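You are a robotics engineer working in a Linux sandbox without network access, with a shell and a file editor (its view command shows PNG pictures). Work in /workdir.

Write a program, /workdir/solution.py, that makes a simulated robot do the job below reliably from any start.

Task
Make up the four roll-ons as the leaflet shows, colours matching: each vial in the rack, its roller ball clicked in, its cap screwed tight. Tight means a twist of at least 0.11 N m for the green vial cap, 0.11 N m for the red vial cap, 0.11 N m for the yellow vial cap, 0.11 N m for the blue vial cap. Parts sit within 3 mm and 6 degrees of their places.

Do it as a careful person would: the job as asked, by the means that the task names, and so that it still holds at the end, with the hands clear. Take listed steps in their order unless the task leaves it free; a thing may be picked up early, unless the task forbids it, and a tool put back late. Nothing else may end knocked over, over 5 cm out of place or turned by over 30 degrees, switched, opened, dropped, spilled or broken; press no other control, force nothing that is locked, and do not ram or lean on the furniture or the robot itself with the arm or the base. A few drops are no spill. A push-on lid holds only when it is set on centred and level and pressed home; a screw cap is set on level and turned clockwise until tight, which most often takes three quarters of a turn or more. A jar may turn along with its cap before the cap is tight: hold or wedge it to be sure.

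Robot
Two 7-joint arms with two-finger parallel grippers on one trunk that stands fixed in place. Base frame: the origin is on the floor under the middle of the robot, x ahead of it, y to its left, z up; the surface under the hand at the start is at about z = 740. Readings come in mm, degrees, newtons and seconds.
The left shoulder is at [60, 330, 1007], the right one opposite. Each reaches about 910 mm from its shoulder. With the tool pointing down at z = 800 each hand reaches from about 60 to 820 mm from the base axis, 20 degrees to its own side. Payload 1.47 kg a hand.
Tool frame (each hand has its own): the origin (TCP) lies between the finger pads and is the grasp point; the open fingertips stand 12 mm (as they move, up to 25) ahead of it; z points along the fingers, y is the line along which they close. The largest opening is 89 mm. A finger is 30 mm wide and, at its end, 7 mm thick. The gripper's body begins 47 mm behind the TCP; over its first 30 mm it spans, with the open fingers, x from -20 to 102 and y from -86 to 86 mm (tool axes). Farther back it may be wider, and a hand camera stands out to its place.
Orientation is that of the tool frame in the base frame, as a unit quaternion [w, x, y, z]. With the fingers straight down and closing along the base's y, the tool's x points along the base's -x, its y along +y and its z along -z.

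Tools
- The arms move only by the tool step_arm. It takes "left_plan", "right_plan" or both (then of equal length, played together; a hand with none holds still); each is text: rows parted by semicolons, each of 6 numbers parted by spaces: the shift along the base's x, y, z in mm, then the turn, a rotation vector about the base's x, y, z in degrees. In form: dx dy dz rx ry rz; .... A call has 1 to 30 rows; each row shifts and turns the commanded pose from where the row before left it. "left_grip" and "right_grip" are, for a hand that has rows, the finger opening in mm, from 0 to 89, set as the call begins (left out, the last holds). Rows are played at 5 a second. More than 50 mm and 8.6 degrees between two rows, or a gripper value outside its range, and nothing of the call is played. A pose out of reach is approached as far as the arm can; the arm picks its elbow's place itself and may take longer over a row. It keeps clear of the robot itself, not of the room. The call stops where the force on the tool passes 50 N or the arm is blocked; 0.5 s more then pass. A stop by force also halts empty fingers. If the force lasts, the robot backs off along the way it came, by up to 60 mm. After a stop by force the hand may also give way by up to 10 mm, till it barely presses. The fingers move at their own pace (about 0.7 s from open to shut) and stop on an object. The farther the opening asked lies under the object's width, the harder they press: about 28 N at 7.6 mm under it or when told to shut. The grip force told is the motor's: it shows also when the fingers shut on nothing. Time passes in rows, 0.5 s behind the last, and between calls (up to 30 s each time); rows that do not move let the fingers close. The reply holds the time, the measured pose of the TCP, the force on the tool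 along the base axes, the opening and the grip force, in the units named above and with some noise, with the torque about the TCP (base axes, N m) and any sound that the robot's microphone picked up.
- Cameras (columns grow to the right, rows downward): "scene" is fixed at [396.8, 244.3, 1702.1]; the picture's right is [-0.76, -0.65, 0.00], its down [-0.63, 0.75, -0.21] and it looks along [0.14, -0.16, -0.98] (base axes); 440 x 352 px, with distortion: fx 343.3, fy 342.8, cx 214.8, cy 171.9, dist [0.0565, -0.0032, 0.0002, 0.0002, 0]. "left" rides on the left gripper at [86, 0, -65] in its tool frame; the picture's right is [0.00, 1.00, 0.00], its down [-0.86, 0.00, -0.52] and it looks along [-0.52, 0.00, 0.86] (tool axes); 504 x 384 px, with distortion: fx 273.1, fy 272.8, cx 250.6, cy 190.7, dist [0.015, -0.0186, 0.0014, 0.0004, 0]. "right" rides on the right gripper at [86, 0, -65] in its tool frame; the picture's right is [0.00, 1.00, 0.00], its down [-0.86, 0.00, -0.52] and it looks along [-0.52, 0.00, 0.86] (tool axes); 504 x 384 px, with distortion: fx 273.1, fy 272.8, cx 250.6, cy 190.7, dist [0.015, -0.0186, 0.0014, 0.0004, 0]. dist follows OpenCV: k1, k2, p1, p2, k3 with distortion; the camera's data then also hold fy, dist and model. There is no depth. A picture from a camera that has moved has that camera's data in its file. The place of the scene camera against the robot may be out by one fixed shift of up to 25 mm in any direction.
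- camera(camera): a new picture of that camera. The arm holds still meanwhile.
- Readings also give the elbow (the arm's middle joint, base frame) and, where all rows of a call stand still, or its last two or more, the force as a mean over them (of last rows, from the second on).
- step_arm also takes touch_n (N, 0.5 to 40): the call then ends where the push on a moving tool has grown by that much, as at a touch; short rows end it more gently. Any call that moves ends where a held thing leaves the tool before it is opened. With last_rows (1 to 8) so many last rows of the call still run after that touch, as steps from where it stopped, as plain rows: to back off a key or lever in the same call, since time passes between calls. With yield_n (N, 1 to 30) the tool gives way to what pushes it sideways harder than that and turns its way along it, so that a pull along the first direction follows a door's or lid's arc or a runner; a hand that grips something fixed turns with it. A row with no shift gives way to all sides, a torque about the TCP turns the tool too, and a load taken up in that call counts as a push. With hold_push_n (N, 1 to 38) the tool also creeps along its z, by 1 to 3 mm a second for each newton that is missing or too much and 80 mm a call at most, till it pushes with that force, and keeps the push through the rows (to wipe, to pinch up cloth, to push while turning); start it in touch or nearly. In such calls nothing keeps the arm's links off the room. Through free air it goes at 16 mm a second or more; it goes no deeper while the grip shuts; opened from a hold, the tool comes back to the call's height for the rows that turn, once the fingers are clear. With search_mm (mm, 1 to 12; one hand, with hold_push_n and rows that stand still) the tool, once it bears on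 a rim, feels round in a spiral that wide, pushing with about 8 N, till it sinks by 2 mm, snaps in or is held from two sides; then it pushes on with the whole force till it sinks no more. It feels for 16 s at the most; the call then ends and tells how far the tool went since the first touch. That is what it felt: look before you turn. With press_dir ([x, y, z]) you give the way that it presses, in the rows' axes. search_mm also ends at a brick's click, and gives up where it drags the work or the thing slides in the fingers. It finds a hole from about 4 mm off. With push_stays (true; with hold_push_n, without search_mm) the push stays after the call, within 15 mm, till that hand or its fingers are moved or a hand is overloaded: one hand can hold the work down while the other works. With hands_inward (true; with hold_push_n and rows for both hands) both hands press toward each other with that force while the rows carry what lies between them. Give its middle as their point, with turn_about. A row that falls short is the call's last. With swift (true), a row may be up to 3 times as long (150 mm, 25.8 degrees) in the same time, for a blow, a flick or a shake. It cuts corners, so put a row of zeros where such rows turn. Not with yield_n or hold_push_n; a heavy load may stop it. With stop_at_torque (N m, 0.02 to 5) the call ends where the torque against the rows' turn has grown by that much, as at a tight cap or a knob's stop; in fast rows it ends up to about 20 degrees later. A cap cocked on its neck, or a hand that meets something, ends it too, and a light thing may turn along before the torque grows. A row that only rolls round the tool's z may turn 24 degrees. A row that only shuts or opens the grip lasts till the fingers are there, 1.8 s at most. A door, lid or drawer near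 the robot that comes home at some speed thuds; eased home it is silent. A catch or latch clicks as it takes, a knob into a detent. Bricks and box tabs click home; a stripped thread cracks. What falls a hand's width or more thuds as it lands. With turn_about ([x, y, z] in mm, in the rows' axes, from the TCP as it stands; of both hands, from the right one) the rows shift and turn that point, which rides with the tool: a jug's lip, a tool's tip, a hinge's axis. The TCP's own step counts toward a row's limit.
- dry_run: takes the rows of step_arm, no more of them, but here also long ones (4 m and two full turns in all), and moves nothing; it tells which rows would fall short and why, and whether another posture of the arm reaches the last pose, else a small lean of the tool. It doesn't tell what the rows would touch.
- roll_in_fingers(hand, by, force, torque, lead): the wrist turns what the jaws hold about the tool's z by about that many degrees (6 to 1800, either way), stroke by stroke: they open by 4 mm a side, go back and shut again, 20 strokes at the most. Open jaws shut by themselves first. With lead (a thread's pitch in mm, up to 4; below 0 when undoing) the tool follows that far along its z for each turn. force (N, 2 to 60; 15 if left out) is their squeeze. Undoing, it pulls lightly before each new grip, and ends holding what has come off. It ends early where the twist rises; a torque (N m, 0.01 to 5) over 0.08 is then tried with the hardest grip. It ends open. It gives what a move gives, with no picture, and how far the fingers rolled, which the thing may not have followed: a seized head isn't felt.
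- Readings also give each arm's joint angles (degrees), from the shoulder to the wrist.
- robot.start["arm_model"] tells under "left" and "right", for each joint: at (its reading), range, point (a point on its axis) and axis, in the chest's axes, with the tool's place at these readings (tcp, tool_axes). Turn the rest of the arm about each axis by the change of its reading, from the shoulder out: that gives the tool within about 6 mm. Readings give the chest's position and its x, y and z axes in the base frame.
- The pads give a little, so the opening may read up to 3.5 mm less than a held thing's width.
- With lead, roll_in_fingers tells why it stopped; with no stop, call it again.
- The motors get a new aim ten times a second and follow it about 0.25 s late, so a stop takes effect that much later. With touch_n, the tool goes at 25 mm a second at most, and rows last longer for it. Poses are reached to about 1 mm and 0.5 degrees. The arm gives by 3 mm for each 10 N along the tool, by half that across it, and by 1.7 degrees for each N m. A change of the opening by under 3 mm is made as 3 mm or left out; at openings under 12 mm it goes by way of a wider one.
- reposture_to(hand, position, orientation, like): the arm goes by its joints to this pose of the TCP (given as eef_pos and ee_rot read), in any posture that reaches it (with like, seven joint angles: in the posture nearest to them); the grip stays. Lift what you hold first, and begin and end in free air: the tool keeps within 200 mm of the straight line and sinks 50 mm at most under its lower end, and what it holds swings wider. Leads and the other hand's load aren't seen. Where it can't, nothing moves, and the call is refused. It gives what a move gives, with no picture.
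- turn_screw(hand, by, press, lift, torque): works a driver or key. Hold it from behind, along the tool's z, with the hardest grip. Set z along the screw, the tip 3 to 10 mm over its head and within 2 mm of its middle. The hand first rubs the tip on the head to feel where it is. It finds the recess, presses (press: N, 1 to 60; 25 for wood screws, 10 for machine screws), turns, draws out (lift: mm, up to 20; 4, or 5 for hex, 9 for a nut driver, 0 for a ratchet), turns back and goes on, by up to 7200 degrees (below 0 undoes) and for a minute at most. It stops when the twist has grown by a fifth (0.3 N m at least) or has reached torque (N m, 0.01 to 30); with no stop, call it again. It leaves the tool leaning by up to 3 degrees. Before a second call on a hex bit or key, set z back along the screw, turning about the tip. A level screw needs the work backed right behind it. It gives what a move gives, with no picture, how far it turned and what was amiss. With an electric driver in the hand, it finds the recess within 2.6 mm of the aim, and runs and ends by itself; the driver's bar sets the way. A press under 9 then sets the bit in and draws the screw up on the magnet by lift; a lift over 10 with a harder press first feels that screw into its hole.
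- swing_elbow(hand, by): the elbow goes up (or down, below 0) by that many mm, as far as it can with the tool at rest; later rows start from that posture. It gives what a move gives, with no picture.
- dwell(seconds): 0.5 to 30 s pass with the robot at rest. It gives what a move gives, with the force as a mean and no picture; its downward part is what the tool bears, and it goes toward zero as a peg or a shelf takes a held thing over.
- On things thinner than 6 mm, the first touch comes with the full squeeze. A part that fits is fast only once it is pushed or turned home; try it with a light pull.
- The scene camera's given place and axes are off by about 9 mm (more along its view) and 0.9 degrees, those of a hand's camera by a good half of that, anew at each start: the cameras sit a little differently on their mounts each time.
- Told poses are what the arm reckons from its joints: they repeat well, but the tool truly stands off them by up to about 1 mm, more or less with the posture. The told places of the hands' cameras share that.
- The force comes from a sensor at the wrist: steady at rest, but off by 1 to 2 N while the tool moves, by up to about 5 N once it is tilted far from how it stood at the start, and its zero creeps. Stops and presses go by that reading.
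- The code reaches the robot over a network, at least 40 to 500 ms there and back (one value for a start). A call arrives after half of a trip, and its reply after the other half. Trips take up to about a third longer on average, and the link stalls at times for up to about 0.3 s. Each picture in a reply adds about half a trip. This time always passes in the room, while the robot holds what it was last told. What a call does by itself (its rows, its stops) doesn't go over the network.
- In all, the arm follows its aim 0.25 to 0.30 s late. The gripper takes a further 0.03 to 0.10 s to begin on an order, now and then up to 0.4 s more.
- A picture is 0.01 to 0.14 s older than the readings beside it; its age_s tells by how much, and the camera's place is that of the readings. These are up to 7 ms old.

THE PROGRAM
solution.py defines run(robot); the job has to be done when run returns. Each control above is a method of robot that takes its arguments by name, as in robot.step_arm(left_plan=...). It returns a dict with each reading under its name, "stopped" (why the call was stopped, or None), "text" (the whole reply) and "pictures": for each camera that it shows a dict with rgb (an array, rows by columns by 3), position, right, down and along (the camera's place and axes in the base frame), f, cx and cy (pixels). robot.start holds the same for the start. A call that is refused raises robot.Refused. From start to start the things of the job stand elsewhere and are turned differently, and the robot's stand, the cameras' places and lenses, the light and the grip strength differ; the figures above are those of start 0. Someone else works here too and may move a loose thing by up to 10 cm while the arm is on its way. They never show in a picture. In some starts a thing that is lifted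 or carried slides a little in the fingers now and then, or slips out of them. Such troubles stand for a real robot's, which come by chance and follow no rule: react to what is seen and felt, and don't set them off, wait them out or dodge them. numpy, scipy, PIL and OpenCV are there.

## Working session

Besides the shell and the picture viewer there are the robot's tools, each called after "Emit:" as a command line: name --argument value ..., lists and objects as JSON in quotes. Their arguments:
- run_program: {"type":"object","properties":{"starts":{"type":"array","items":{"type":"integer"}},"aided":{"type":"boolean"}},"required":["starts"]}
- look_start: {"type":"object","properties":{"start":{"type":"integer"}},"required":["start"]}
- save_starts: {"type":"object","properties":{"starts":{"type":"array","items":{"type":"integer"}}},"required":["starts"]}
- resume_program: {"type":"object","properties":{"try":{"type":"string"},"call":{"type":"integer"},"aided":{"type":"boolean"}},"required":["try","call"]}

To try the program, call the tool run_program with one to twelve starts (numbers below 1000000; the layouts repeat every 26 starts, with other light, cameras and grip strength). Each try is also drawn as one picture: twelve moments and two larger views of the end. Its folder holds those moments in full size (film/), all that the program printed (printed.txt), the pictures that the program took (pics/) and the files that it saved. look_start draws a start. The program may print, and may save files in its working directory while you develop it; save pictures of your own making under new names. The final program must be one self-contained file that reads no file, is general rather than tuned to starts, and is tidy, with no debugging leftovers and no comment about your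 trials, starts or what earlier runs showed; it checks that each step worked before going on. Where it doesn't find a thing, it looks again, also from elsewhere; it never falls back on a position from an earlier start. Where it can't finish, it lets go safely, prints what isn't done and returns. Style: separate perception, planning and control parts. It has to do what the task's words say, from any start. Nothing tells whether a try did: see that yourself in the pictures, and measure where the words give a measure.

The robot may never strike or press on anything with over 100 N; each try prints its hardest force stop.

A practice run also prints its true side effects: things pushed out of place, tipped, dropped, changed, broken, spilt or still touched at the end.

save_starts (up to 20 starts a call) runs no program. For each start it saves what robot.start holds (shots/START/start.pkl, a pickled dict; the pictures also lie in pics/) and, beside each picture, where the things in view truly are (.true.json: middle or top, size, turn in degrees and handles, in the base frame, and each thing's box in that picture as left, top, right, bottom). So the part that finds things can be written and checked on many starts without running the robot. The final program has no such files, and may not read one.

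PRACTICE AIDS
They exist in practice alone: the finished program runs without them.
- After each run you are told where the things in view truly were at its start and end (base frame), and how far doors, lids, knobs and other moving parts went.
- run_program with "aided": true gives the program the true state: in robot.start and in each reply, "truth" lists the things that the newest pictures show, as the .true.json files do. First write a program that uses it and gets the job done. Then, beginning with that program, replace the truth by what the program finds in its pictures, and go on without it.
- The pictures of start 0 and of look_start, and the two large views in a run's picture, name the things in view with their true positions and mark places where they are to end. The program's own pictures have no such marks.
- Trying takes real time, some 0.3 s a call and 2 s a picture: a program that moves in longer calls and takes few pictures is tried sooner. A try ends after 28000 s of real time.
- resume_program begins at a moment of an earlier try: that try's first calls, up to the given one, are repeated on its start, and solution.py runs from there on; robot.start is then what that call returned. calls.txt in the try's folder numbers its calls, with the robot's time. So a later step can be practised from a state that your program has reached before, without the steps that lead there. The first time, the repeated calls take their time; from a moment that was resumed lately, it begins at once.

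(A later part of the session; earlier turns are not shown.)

Emit:
run_program --starts '[126,127,128,129,130,131,132,133,134,135,136,137]'

```text
start 126: the program ran to its end; ended at 1347 s after 676 calls; force stops 0; side effects: none; picture: runs/027_start126/film.png
truly, at the start (base frame, mm): vial rack middle [543.0, -80.0, 764.0], turned 5.0 degrees; rosemary oil vial middle [727.0, 291.0, 776.0], turned 6.0 degrees; hibiscus oil vial middle [569.0, 123.0, 784.0], turned -102.0 degrees; argan oil vial middle [527.0, 185.0, 784.0], turned 100.0 degrees; mint oil vial middle [692.0, 105.0, 784.0], turned 31.0 degrees; green roller ball middle [746.0, -125.0, 755.0], turned -145.0 degrees; green vial cap middle [710.0, -238.0, 760.0], turned 65.0 degrees; red roller ball middle [743.0, 80.0, 755.0], turned -64.0 degrees; red vial cap middle [513.0, -257.0, 760.0], turned 11.0 degrees; yellow roller ball middle [767.0, 115.0, 747.0], turned 11.0 degrees; yellow vial cap middle [515.0, 80.0, 760.0], turned 9.0 degrees; blue roller ball middle [647.0, 161.0, 755.0], turned -119.0 degrees; blue vial cap middle [714.0, -367.0, 752.0], turned -139.0 degrees; roll-on kit board middle [620.0, -47.0, 749.0], turned -90.0 degrees
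truly, at the end (base frame, mm): vial rack middle [543.0, -81.0, 764.0], turned 4.0 degrees; rosemary oil vial middle [467.0, -77.0, 794.0], turned 2.0 degrees; hibiscus oil vial middle [517.0, -73.0, 794.0], turned -178.0 degrees; argan oil vial middle [567.0, -69.0, 795.0], turned 92.0 degrees; mint oil vial middle [617.0, -65.0, 796.0], turned 2.0 degrees; green vial cap middle [467.0, -77.0, 834.0], turned -27.0 degrees; red vial cap middle [517.0, -73.0, 835.0], turned 120.0 degrees; yellow vial cap middle [566.0, -69.0, 835.0], turned 115.0 degrees; blue roller ball middle [616.0, -65.0, 836.0], turned 111.0 degrees; blue vial cap middle [616.0, -65.0, 836.0], turned -100.0 degrees
All four roll-ons are made up.

start 127: the program ran to its end; ended at 1507 s after 729 calls; force stops 0; side effects: none; picture: runs/027_start127/film.png
truly, at the start (base frame, mm): vial rack middle [526.0, 18.0, 764.0], turned -151.0 degrees; rosemary oil vial middle [712.0, 330.0, 784.0], turned -24.0 degrees; hibiscus oil vial middle [570.0, 260.0, 784.0], turned -106.0 degrees; argan oil vial middle [432.0, 317.0, 752.0], turned -84.0 degrees; mint oil vial middle [719.0, 234.0, 784.0], turned 117.0 degrees; green roller ball middle [729.0, 56.0, 755.0], turned 11.0 degrees; green vial cap middle [681.0, -31.0, 760.0], turned -27.0 degrees; red roller ball middle [713.0, 186.0, 755.0], turned -34.0 degrees; red vial cap middle [448.0, -151.0, 752.0], turned 4.0 degrees; yellow roller ball middle [741.0, -97.0, 755.0], turned -90.0 degrees; yellow vial cap middle [544.0, -112.0, 760.0], turned 28.0 degrees; blue roller ball middle [676.0, 178.0, 755.0], turned -61.0 degrees; blue vial cap middle [623.0, -195.0, 760.0], turned 57.0 degrees
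truly, at the end (base frame, mm): vial rack middle [525.0, 16.0, 764.0], turned -152.0 degrees; rosemary oil vial middle [595.0, 42.0, 796.0], turned -154.0 degrees; hibiscus oil vial middle [551.0, 19.0, 795.0], turned -154.0 degrees; argan oil vial middle [507.0, -4.0, 794.0], turned 26.0 degrees; mint oil vial middle [462.0, -28.0, 793.0], turned 115.0 degrees; green vial cap middle [594.0, 42.0, 836.0], turned 98.0 degrees; red vial cap middle [550.0, 19.0, 835.0], turned -43.0 degrees; yellow vial cap middle [506.0, -4.0, 834.0], turned 92.0 degrees; blue vial cap middle [461.0, -28.0, 833.0], turned -34.0 degrees
Setback: the right arm was stopped: stopped (right hand): the held thing left the tool; the commanded pose is now the measured one.
Setback: the robot refuses the ways that were planned.
All four roll-ons are made up.

start 128: the program ran to its end; ended at 1409 s after 629 calls; force stops 0; side effects: none; picture: runs/027_start128/film.png
truly, at the start (base frame, mm): vial rack middle [566.0, 61.0, 765.0], turned -90.0 degrees; rosemary oil vial middle [587.0, 268.0, 784.0], turned -148.0 degrees; hibiscus oil vial middle [449.0, 256.0, 776.0], turned -37.0 degrees; argan oil vial middle [525.0, 313.0, 784.0], turned -178.0 degrees; mint oil vial middle [724.0, 208.0, 784.0], turned -90.0 degrees; green roller ball middle [655.0, 154.0, 755.0], turned 154.0 degrees; green vial cap middle [724.0, -139.0, 760.0], turned 121.0 degrees; red roller ball middle [729.0, 274.0, 755.0], turned 53.0 degrees; red vial cap middle [506.0, -201.0, 760.0], turned -35.0 degrees; yellow roller ball middle [651.0, -67.0, 755.0], turned -157.0 degrees; yellow vial cap middle [481.0, -89.0, 760.0], turned 102.0 degrees; blue roller ball middle [628.0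, -31.0, 755.0], turned -153.0 degrees; blue vial cap middle [618.0, -273.0, 752.0], turned 50.0 degrees; roll-on kit board middle [606.0, 60.0, 749.0], turned -90.0 degrees
truly, at the end (base frame, mm): vial rack middle [564.0, 54.0, 765.0], turned -90.0 degrees; rosemary oil vial middle [575.0, 129.0, 796.0], turned 88.0 degrees; hibiscus oil vial middle [575.0, 79.0, 796.0], turned -93.0 degrees; argan oil vial middle [574.0, 29.0, 796.0], turned -93.0 degrees; mint oil vial middle [574.0, -21.0, 796.0], turned -93.0 degrees; green vial cap middle [575.0, 129.0, 836.0], turned -11.0 degrees; red vial cap middle [575.0, 79.0, 836.0], turned -14.0 degrees; yellow vial cap middle [574.0, 29.0, 836.0], turned -22.0 degrees; blue vial cap middle [574.0, -21.0, 836.0], turned 77.0 degrees
Setback: the yellow vial does not sit in the fingers as it should.
Setback: the fingers missed the green roller ball.
All four roll-ons are made up.

start 129: the program ran to its end; ended at 1538 s after 684 calls; force stops 0; side effects: none; picture: runs/027_start129/film.png
truly, at the start (base frame, mm): vial rack middle [584.0, -128.0, 765.0], turned 58.0 degrees; rosemary oil vial middle [859.0, 93.0, 752.0], turned -114.0 degrees; hibiscus oil vial middle [555.0, 81.0, 784.0], turned 0.0 degrees; argan oil vial middle [618.0, 100.0, 784.0], turned -70.0 degrees; mint oil vial middle [660.0, 19.0, 784.0], turned -87.0 degrees; green roller ball middle [710.0, -116.0, 755.0], turned -127.0 degrees; green vial cap middle [717.0, -264.0, 760.0], turned 168.0 degrees; red roller ball middle [714.0, -43.0, 755.0], turned 163.0 degrees; red vial cap middle [557.0, -396.0, 760.0], turned 52.0 degrees; yellow roller ball middle [680.0, -266.0, 755.0], turned 140.0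 degrees; yellow vial cap middle [561.0, -276.0, 760.0], turned 134.0 degrees; blue roller ball middle [818.0, -339.0, 747.0], turned 30.0 degrees; blue vial cap middle [679.0, -396.0, 760.0], turned -126.0 degrees; folded yellow t-shirt middle [842.0, 648.0, 899.0], turned -89.0 degrees; folded yellow t-shirt middle [851.0, 652.0, 878.0], turned -91.0 degrees; linen board middle [848.0, 650.0, 864.0], turned -90.0 degrees
truly, at the end (base frame, mm): vial rack middle [585.0, -128.0, 765.0], turned 58.0 degrees; rosemary oil vial middle [536.0, -186.0, 796.0], turned -35.0 degrees; hibiscus oil vial middle [563.0, -143.0, 796.0], turned -35.0 degrees; argan oil vial middle [590.0, -101.0, 796.0], turned 146.0 degrees; mint oil vial middle [616.0, -59.0, 796.0], turned -34.0 degrees; green vial cap middle [536.0, -186.0, 836.0], turned 91.0 degrees; red vial cap middle [563.0, -143.0, 836.0], turned -52.0 degrees; yellow vial cap middle [590.0, -101.0, 836.0], turned -32.0 degrees; blue vial cap middle [616.0, -59.0, 836.0], turned -14.0 degrees
All four roll-ons are made up.

start 130: the program ran to its end; ended at 1187 s after 603 calls; force stops 0; side effects: none; picture: runs/027_start130/film.png
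truly, at the start (base frame, mm): vial rack middle [524.0, 25.0, 764.0], turned -7.0 degrees; rosemary oil vial middle [691.0, 288.0, 784.0], turned -46.0 degrees; hibiscus oil vial middle [553.0, 244.0, 784.0], turned 49.0 degrees; argan oil vial middle [504.0, 289.0, 784.0], turned -85.0 degrees; mint oil vial middle [618.0, 272.0, 784.0], turned 55.0 degrees; green roller ball middle [738.0, 261.0, 755.0], turned 96.0 degrees; green vial cap middle [742.0, 12.0, 760.0], turned -173.0 degrees; red roller ball middle [723.0, 211.0, 755.0], turned -2.0 degrees; red vial cap middle [526.0, -164.0, 760.0], turned 137.0 degrees; yellow roller ball middle [724.0, -86.0, 755.0], turned 14.0 degrees; yellow vial cap middle [490.0, -119.0, 759.0], turned -148.0 degrees; blue roller ball middle [724.0, 93.0, 755.0], turned -45.0 degrees; blue vial cap middle [594.0, -271.0, 752.0], turned -148.0 degrees
truly, at the end (base frame, mm): vial rack middle [523.0, 25.0, 764.0], turned -7.0 degrees; rosemary oil vial middle [450.0, 44.0, 793.0], turned 81.0 degrees; hibiscus oil vial middle [499.0, 38.0, 794.0], turned -99.0 degrees; argan oil vial middle [549.0, 32.0, 795.0], turned -9.0 degrees; mint oil vial middle [599.0, 25.0, 796.0], turned -10.0 degrees; green vial cap middle [449.0, 44.0, 833.0], turned -110.0 degrees; red vial cap middle [499.0, 38.0, 834.0], turned -88.0 degrees; yellow vial cap middle [548.0, 32.0, 835.0], turned -87.0 degrees; blue roller ball middle [598.0, 25.0, 836.0], turned 117.0 degrees; blue vial cap middle [598.0, 25.0, 836.0], turned -85.0 degrees
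All four roll-ons are made up.

start 131: the program ran to its end; ended at 1654 s after 724 calls; force stops 0; side effects: none; picture: runs/027_start131/film.png
truly, at the start (base frame, mm): vial rack middle [539.0, 9.0, 764.0], turned 163.0 degrees; rosemary oil vial middle [629.0, 285.0, 776.0], turned 53.0 degrees; hibiscus oil vial middle [491.0, 143.0, 784.0], turned 155.0 degrees; argan oil vial middle [568.0, 200.0, 784.0], turned -70.0 degrees; mint oil vial middle [629.0, 178.0, 784.0], turned -59.0 degrees; green roller ball middle [730.0, -15.0, 755.0], turned -177.0 degrees; green vial cap middle [715.0, -249.0, 760.0], turned -24.0 degrees; red roller ball middle [626.0, 140.0, 755.0], turned -168.0 degrees; red vial cap middle [549.0, -248.0, 760.0], turned 23.0 degrees; yellow roller ball middle [689.0, 173.0, 755.0], turned -15.0 degrees; yellow vial cap middle [550.0, -151.0, 760.0], turned 13.0 degrees; blue roller ball middle [739.0, 37.0, 755.0], turned -118.0 degrees; blue vial cap middle [592.0, -152.0, 760.0], turned -89.0 degrees; roll-on kit board middle [618.0, -40.0, 749.0], turned -90.0 degrees
truly, at the end (base frame, mm): vial rack middle [539.0, 7.0, 764.0], turned 163.0 degrees; rosemary oil vial middle [607.0, -24.0, 796.0], turned -19.0 degrees; hibiscus oil vial middle [559.0, -9.0, 795.0], turned 71.0 degrees; argan oil vial middle [511.0, 5.0, 794.0], turned -19.0 degrees; mint oil vial middle [464.0, 19.0, 794.0], turned 162.0 degrees; green vial cap middle [607.0, -24.0, 836.0], turned 114.0 degrees; red vial cap middle [559.0, -9.0, 835.0], turned 65.0 degrees; yellow vial cap middle [511.0, 5.0, 834.0], turned 89.0 degrees; blue vial cap middle [463.0, 19.0, 834.0], turned 23.0 degrees
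All four roll-ons are made up.

start 132: the program ran to its end; ended at 1245 s after 650 calls; force stops 0; side effects: none; picture: runs/027_start132/film.png
truly, at the start (base frame, mm): vial rack middle [578.0, -40.0, 765.0], turned -90.0 degrees; rosemary oil vial middle [658.0, 306.0, 776.0], turned -50.0 degrees; hibiscus oil vial middle [504.0, 114.0, 784.0], turned -91.0 degrees; argan oil vial middle [431.0, 250.0, 752.0], turned -52.0 degrees; mint oil vial middle [663.0, -83.0, 784.0], turned -15.0 degrees; green roller ball middle [660.0, -131.0, 755.0], turned -25.0 degrees; green vial cap middle [661.0, -22.0, 760.0], turned 163.0 degrees; red roller ball middle [654.0, 111.0, 755.0], turned 157.0 degrees; red vial cap middle [451.0, -234.0, 752.0], turned 178.0 degrees; yellow roller ball middle [725.0, 153.0, 755.0], turned 147.0 degrees; yellow vial cap middle [575.0, -195.0, 760.0], turned 147.0 degrees; blue roller ball middle [733.0, -232.0, 755.0], turned 171.0 degrees; blue vial cap middle [587.0, -354.0, 752.0], turned -174.0 degrees; roll-on kit board middle [618.0, -40.0, 749.0], turned -90.0 degrees
truly, at the end (base frame, mm): vial rack middle [578.0, -40.0, 765.0], turned -90.0 degrees; rosemary oil vial middle [588.0, 35.0, 796.0], turned 178.0 degrees; hibiscus oil vial middle [588.0, -15.0, 796.0], turned -92.0 degrees; argan oil vial middle [588.0, -65.0, 796.0], turned -2.0 degrees; mint oil vial middle [588.0, -115.0, 796.0], turned 88.0 degrees; green vial cap middle [588.0, 35.0, 836.0], turned 15.0 degrees; red vial cap middle [588.0, -15.0, 836.0], turned 170.0 degrees; yellow vial cap middle [588.0, -65.0, 836.0], turned -50.0 degrees; blue vial cap middle [588.0, -115.0, 836.0], turned -60.0 degrees
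All four roll-ons are made up.

start 133: the program ran to its end; ended at 1171 s after 627 calls; force stops 0; side effects: none; picture: runs/027_start133/film.png
truly, at the start (base frame, mm): vial rack middle [575.0, 37.0, 765.0], turned -88.0 degrees; rosemary oil vial middle [627.0, 405.0, 776.0], turned 95.0 degrees; hibiscus oil vial middle [489.0, 222.0, 784.0], turned 154.0 degrees; argan oil vial middle [483.0, 296.0, 784.0], turned -96.0 degrees; mint oil vial middle [661.0, 55.0, 784.0], turned 45.0 degrees; green roller ball middle [716.0, 135.0, 755.0], turned 164.0 degrees; green vial cap middle [640.0, -104.0, 760.0], turned 76.0 degrees; red roller ball middle [709.0, -138.0, 755.0], turned 130.0 degrees; red vial cap middle [566.0, -184.0, 760.0], turned 105.0 degrees; yellow roller ball middle [652.0, 96.0, 755.0], turned -109.0 degrees; yellow vial cap middle [532.0, -113.0, 760.0], turned 73.0 degrees; blue roller ball middle [646.0, 225.0, 755.0], turned 133.0 degrees; blue vial cap middle [668.0, -306.0, 752.0], turned 72.0 degrees; roll-on kit board middle [615.0, 38.0, 749.0], turned -88.0 degrees
truly, at the end (base frame, mm): vial rack middle [575.0, 37.0, 765.0], turned -89.0 degrees; rosemary oil vial middle [583.0, 112.0, 796.0], turned 89.0 degrees; hibiscus oil vial middle [585.0, 62.0, 796.0], turned 89.0 degrees; argan oil vial middle [586.0, 12.0, 796.0], turned -91.0 degrees; mint oil vial middle [587.0, -38.0, 796.0], turned 89.0 degrees; green vial cap middle [583.0, 112.0, 836.0], turned 13.0 degrees; red vial cap middle [585.0, 62.0, 836.0], turned 28.0 degrees; yellow vial cap middle [586.0, 12.0, 836.0], turned 9.0 degrees; blue vial cap middle [587.0, -38.0, 836.0], turned -23.0 degrees
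Setback: the green roller ball slipped out of the fingers.
All four roll-ons are made up.

start 134: the program ran to its end; ended at 1269 s after 632 calls; force stops 0; side effects: none; picture: runs/027_start134/film.png
truly, at the start (base frame, mm): vial rack middle [543.0, -19.0, 764.0], turned -168.0 degrees; rosemary oil vial middle [699.0, 364.0, 776.0], turned -13.0 degrees; hibiscus oil vial middle [454.0, 199.0, 776.0], turned 142.0 degrees; argan oil vial middle [503.0, 263.0, 784.0], turned 102.0 degrees; mint oil vial middle [684.0, -85.0, 784.0], turned -28.0 degrees; green roller ball middle [700.0, 110.0, 755.0], turned 89.0 degrees; green vial cap middle [717.0, -146.0, 760.0], turned 55.0 degrees; red roller ball middle [736.0, 159.0, 755.0], turned -137.0 degrees; red vial cap middle [510.0, -215.0, 760.0], turned 114.0 degrees; yellow roller ball middle [652.0, 220.0, 755.0], turned -72.0 degrees; yellow vial cap middle [417.0, -117.0, 752.0], turned 13.0 degrees; blue roller ball middle [672.0, 72.0, 755.0], turned 168.0 degrees; blue vial cap middle [663.0, -330.0, 752.0], turned 153.0 degrees; roll-on kit board middle [618.0, 10.0, 749.0], turned -90.0 degrees
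truly, at the end (base frame, mm): vial rack middle [543.0, -19.0, 764.0], turned -168.0 degrees; rosemary oil vial middle [618.0, -13.0, 796.0], turned -81.0 degrees; hibiscus oil vial middle [569.0, -24.0, 795.0], turned 9.0 degrees; argan oil vial middle [520.0, -34.0, 794.0], turned 99.0 degrees; mint oil vial middle [471.0, -44.0, 794.0], turned -170.0 degrees; green vial cap middle [617.0, -13.0, 836.0], turned 118.0 degrees; red vial cap middle [568.0, -24.0, 835.0], turned 131.0 degrees; yellow vial cap middle [519.0, -34.0, 835.0], turned 23.0 degrees; blue vial cap middle [470.0, -44.0, 834.0], turned -60.0 degrees
Setback: the fingers missed the blue roller ball.
All four roll-ons are made up.

start 135: the program ran to its end; ended at 1150 s after 596 calls; force stops 0; side effects: none; picture: runs/027_start135/film.png
truly, at the start (base frame, mm): vial rack middle [532.0, -59.0, 765.0], turned -81.0 degrees; rosemary oil vial middle [630.0, 245.0, 784.0], turned -28.0 degrees; hibiscus oil vial middle [526.0, 139.0, 784.0], turned -16.0 degrees; argan oil vial middle [542.0, 193.0, 784.0], turned -39.0 degrees; mint oil vial middle [647.0, -102.0, 784.0], turned 9.0 degrees; green roller ball middle [613.0, 139.0, 755.0], turned 161.0 degrees; green vial cap middle [669.0, -180.0, 760.0], turned 129.0 degrees; red roller ball middle [719.0, -37.0, 755.0], turned 104.0 degrees; red vial cap middle [454.0, -282.0, 756.0], turned -125.0 degrees; yellow roller ball middle [689.0, 174.0, 755.0], turned -69.0 degrees; yellow vial cap middle [492.0, -220.0, 760.0], turned -144.0 degrees; blue roller ball middle [718.0, -177.0, 755.0], turned 121.0 degrees; blue vial cap middle [662.0, -373.0, 752.0], turned 115.0 degrees; roll-on kit board middle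 [606.0, -38.0, 749.0], turned -92.0 degrees
truly, at the end (base frame, mm): vial rack middle [533.0, -59.0, 765.0], turned -81.0 degrees; rosemary oil vial middle [531.0, 16.0, 796.0], turned 96.0 degrees; hibiscus oil vial middle [539.0, -33.0, 796.0], turned 7.0 degrees; argan oil vial middle [546.0, -82.0, 796.0], turned -174.0 degrees; mint oil vial middle [554.0, -132.0, 796.0], turned 6.0 degrees; green vial cap middle [531.0, 16.0, 836.0], turned 4.0 degrees; red vial cap middle [539.0, -33.0, 836.0], turned -1.0 degrees; yellow vial cap middle [546.0, -82.0, 836.0], turned 25.0 degrees; blue vial cap middle [554.0, -132.0, 836.0], turned 112.0 degrees
All four roll-ons are made up.

start 136: the program ran to its end; ended at 1362 s after 671 calls; force stops 0; side effects: none; picture: runs/027_start136/film.png
truly, at the start (base frame, mm): vial rack middle [520.0, 4.0, 764.0], turned 36.0 degrees; rosemary oil vial middle [766.0, 270.0, 752.0], turned -168.0 degrees; hibiscus oil vial middle [475.0, 181.0, 784.0], turned 127.0 degrees; argan oil vial middle [489.0, 253.0, 784.0], turned -25.0 degrees; mint oil vial middle [768.0, -95.0, 773.0], turned -179.0 degrees; green roller ball middle [705.0, -138.0, 755.0], turned 69.0 degrees; green vial cap middle [704.0, -177.0, 760.0], turned 131.0 degrees; red roller ball middle [614.0, 195.0, 755.0], turned -16.0 degrees; red vial cap middle [534.0, -274.0, 760.0], turned -42.0 degrees; yellow roller ball middle [647.0, 208.0, 755.0], turned 9.0 degrees; yellow vial cap middle [439.0, -131.0, 752.0], turned 166.0 degrees; blue roller ball middle [755.0, 84.0, 747.0], turned -153.0 degrees; blue vial cap middle [610.0, -330.0, 752.0], turned -90.0 degrees; roll-on kit board middle [603.0, -4.0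, 749.0], turned -87.0 degrees
truly, at the end (base frame, mm): vial rack middle [520.0, 4.0, 764.0], turned 36.0 degrees; rosemary oil vial middle [453.0, -33.0, 794.0], turned 124.0 degrees; hibiscus oil vial middle [493.0, -3.0, 794.0], turned 34.0 degrees; argan oil vial middle [533.0, 26.0, 795.0], turned 34.0 degrees; mint oil vial middle [574.0, 56.0, 796.0], turned 124.0 degrees; green vial cap middle [452.0, -33.0, 834.0], turned 147.0 degrees; red vial cap middle [492.0, -3.0, 834.0], turned 108.0 degrees; yellow vial cap middle [533.0, 26.0, 835.0], turned -63.0 degrees; blue vial cap middle [573.0, 56.0, 836.0], turned 119.0 degrees
Setback: the green cap is not where it was.
All four roll-ons are made up.

start 137: the program ran to its end; ended at 1301 s after 672 calls; force stops 0; side effects: none; picture: runs/027_start137/film.png
truly, at the start (base frame, mm): vial rack middle [579.0, 14.0, 765.0], turned -101.0 degrees; rosemary oil vial middle [772.0, 338.0, 776.0], turned -18.0 degrees; hibiscus oil vial middle [617.0, 239.0, 784.0], turned 98.0 degrees; argan oil vial middle [569.0, 242.0, 784.0], turned -60.0 degrees; mint oil vial middle [757.0, 178.0, 784.0], turned -130.0 degrees; green roller ball middle [706.0, 121.0, 755.0], turned -162.0 degrees; green vial cap middle [790.0, -97.0, 759.0], turned 79.0 degrees; red roller ball middle [810.0, 208.0, 747.0], turned -66.0 degrees; red vial cap middle [564.0, -238.0, 760.0], turned 70.0 degrees; yellow roller ball middle [664.0, -62.0, 755.0], turned 89.0 degrees; yellow vial cap middle [598.0, -157.0, 760.0], turned 100.0 degrees; blue roller ball middle [693.0, -155.0, 755.0], turned -180.0 degrees; blue vial cap middle [633.0, -240.0, 760.0], turned 140.0 degrees
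truly, at the end (base frame, mm): vial rack middle [579.0, 14.0, 765.0], turned -101.0 degrees; rosemary oil vial middle [604.0, 86.0, 796.0], turned 76.0 degrees; hibiscus oil vial middle [594.0, 37.0, 796.0], turned 166.0 degrees; argan oil vial middle [584.0, -12.0, 796.0], turned 76.0 degrees; mint oil vial middle [574.0, -61.0, 796.0], turned 166.0 degrees; green vial cap middle [604.0, 86.0, 836.0], turned -39.0 degrees; red vial cap middle [594.0, 37.0, 836.0], turned 12.0 degrees; yellow vial cap middle [584.0, -12.0, 836.0], turned -30.0 degrees; blue vial cap middle [574.0, -61.0, 836.0], turned 87.0 degrees
Setback: the fingers met something on their way to the red roller ball.
Setback: the fingers missed the yellow roller ball.
Setback: the green cap slipped out of the fingers.
All four roll-ons are made up.
```

View /workdir/runs/027_start127/film.png

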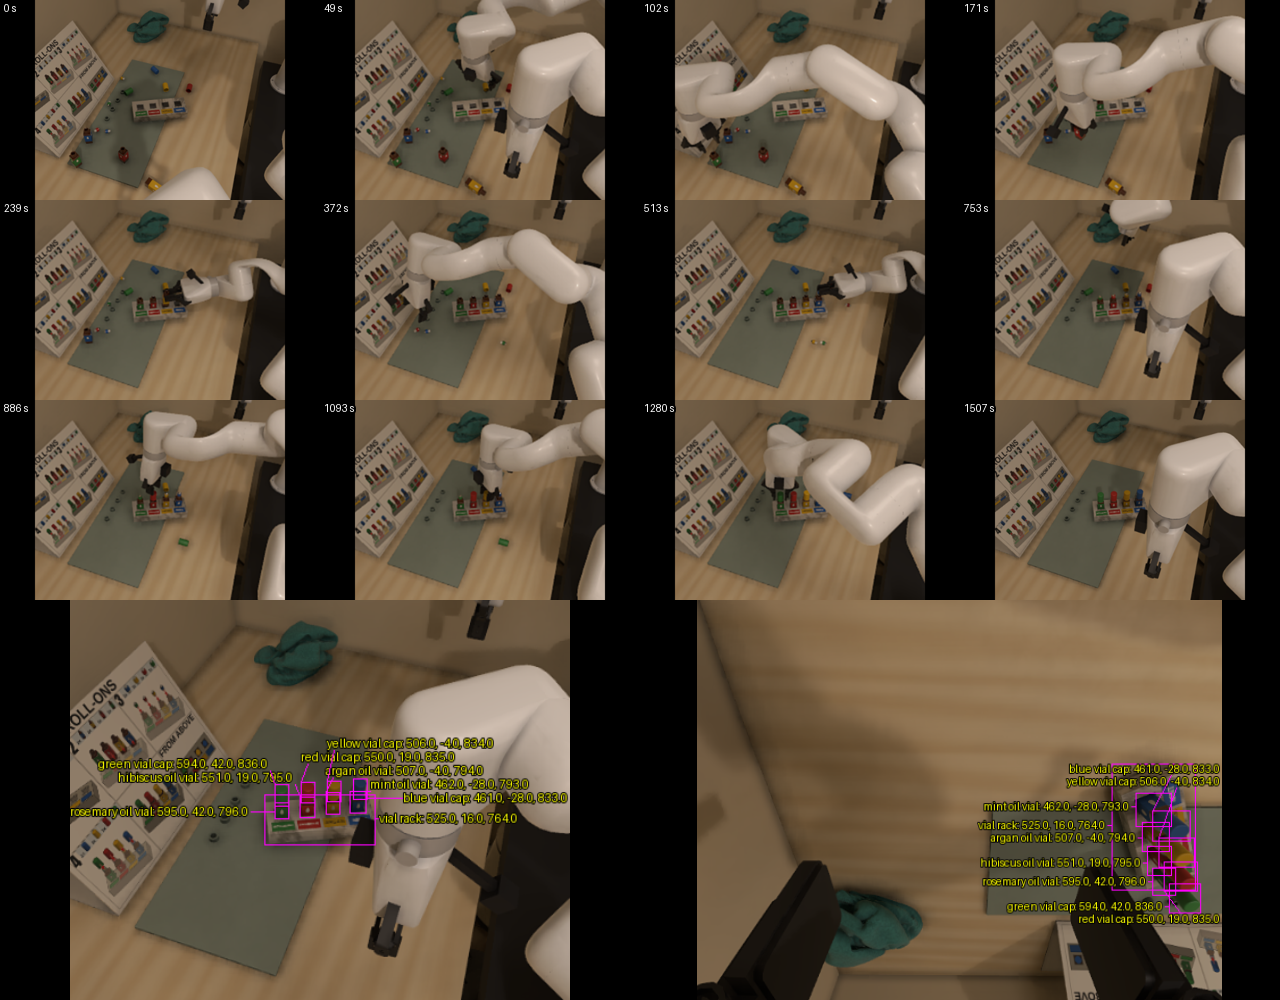

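View /workdir/runs/027_start137/film.png

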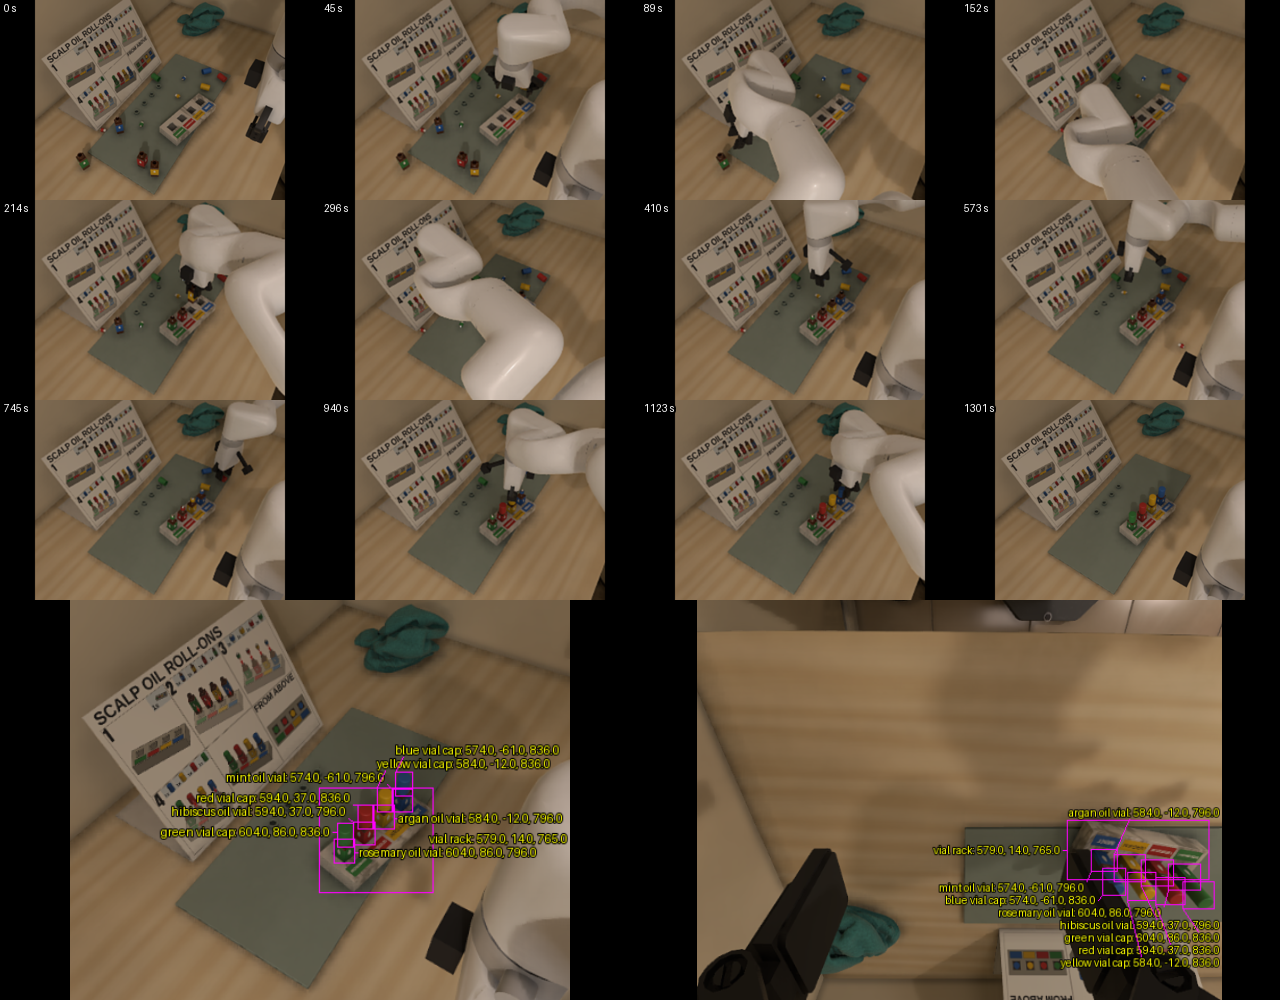

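```bash
cd /workdir && for s in 127 133 137; do echo == $s; cat runs/027_start$s/printed.txt; ls runs/027_start$s; done; head -c 1500 runs/027_start127/calls.txt; grep -n "left the tool\|refus" -i runs/027_start127/calls.txt | head -20
```

```text
== 127
Setback: the right arm was stopped: stopped (right hand): the held thing left the tool; the commanded pose is now the measured one.
Setback: the robot refuses the ways that were planned.
All four roll-ons are made up.
calls.txt
film
film.png
pics
printed.txt
solution.py
== 133
Setback: the green roller ball slipped out of the fingers.
All four roll-ons are made up.
calls.txt
film
film.png
pics
printed.txt
solution.py
== 137
Setback: the fingers met something on their way to the red roller ball.
Setback: the fingers missed the yellow roller ball.
Setback: the green cap slipped out of the fingers.
All four roll-ons are made up.
calls.txt
film
film.png
pics
printed.txt
solution.py
1 3.0 s reposture_to
2 4.7 s reposture_to
3 6.5 s reposture_to
4 9.7 s reposture_to
5 9.9 s camera
6 12.4 s reposture_to
7 12.6 s camera
8 15.2 s reposture_to
9 15.5 s camera
10 18.1 s reposture_to
11 18.3 s camera
12 21.2 s reposture_to
13 21.4 s camera
14 24.1 s reposture_to
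15 24.3 s camera
16 28.9 s reposture_to
17 29.1 s camera
18 32.0 s reposture_to
19 32.2 s camera
20 37.6 s reposture_to
21 39.9 s reposture_to
22 40.3 s camera
23 42.5 s reposture_to
24 42.8 s camera
25 46.2 s reposture_to
26 46.5 s camera
27 49.4 s reposture_to
28 49.7 s camera
29 53.4 s reposture_to
30 53.7 s camera
31 55.9 s reposture_to
32 56.2 s camera
33 59.8 s reposture_to
34 60.1 s camera
35 62.8 s reposture_to
36 63.1 s camera
37 78.1 s reposture_to
38 78.4 s camera
39 81.6 s reposture_to
40 81.9 s camera
41 85.1 s reposture_to
42 87.5 s reposture_to
43 87.7 s camera
44 89.2 s reposture_to
45 94.8 s reposture_to
46 96.1 s reposture_to
47 96.3 s camera
48 98.3 s step_arm
49 99.4 s reposture_to
50 101.9 s reposture_to
51 102.2 s camera
52 106.0 s step_arm
53 109.3 s step_arm
54 110.5 s step_arm
55 110.8 s camera
56 113.4 s step_arm
57 113.7 s camera
58 115.1 s reposture_to
59 118.1 s reposture_to
60 118.4 s camera
61 118.8 s camera
62 121.7 s step_arm
63 123.0 s step_arm
64 124.2 s step_arm
65 125.4 s step_arm
66 130.5 s step_arm
67 131.8 s step_arm
68 134.0 s step_arm
69 135.6 s step_arm
70 137.1 s reposture_to
71 137.3 s camera
72 142.2 s reposture_to
73 142.6 s camera
74 144.9 s reposture_to
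7
```

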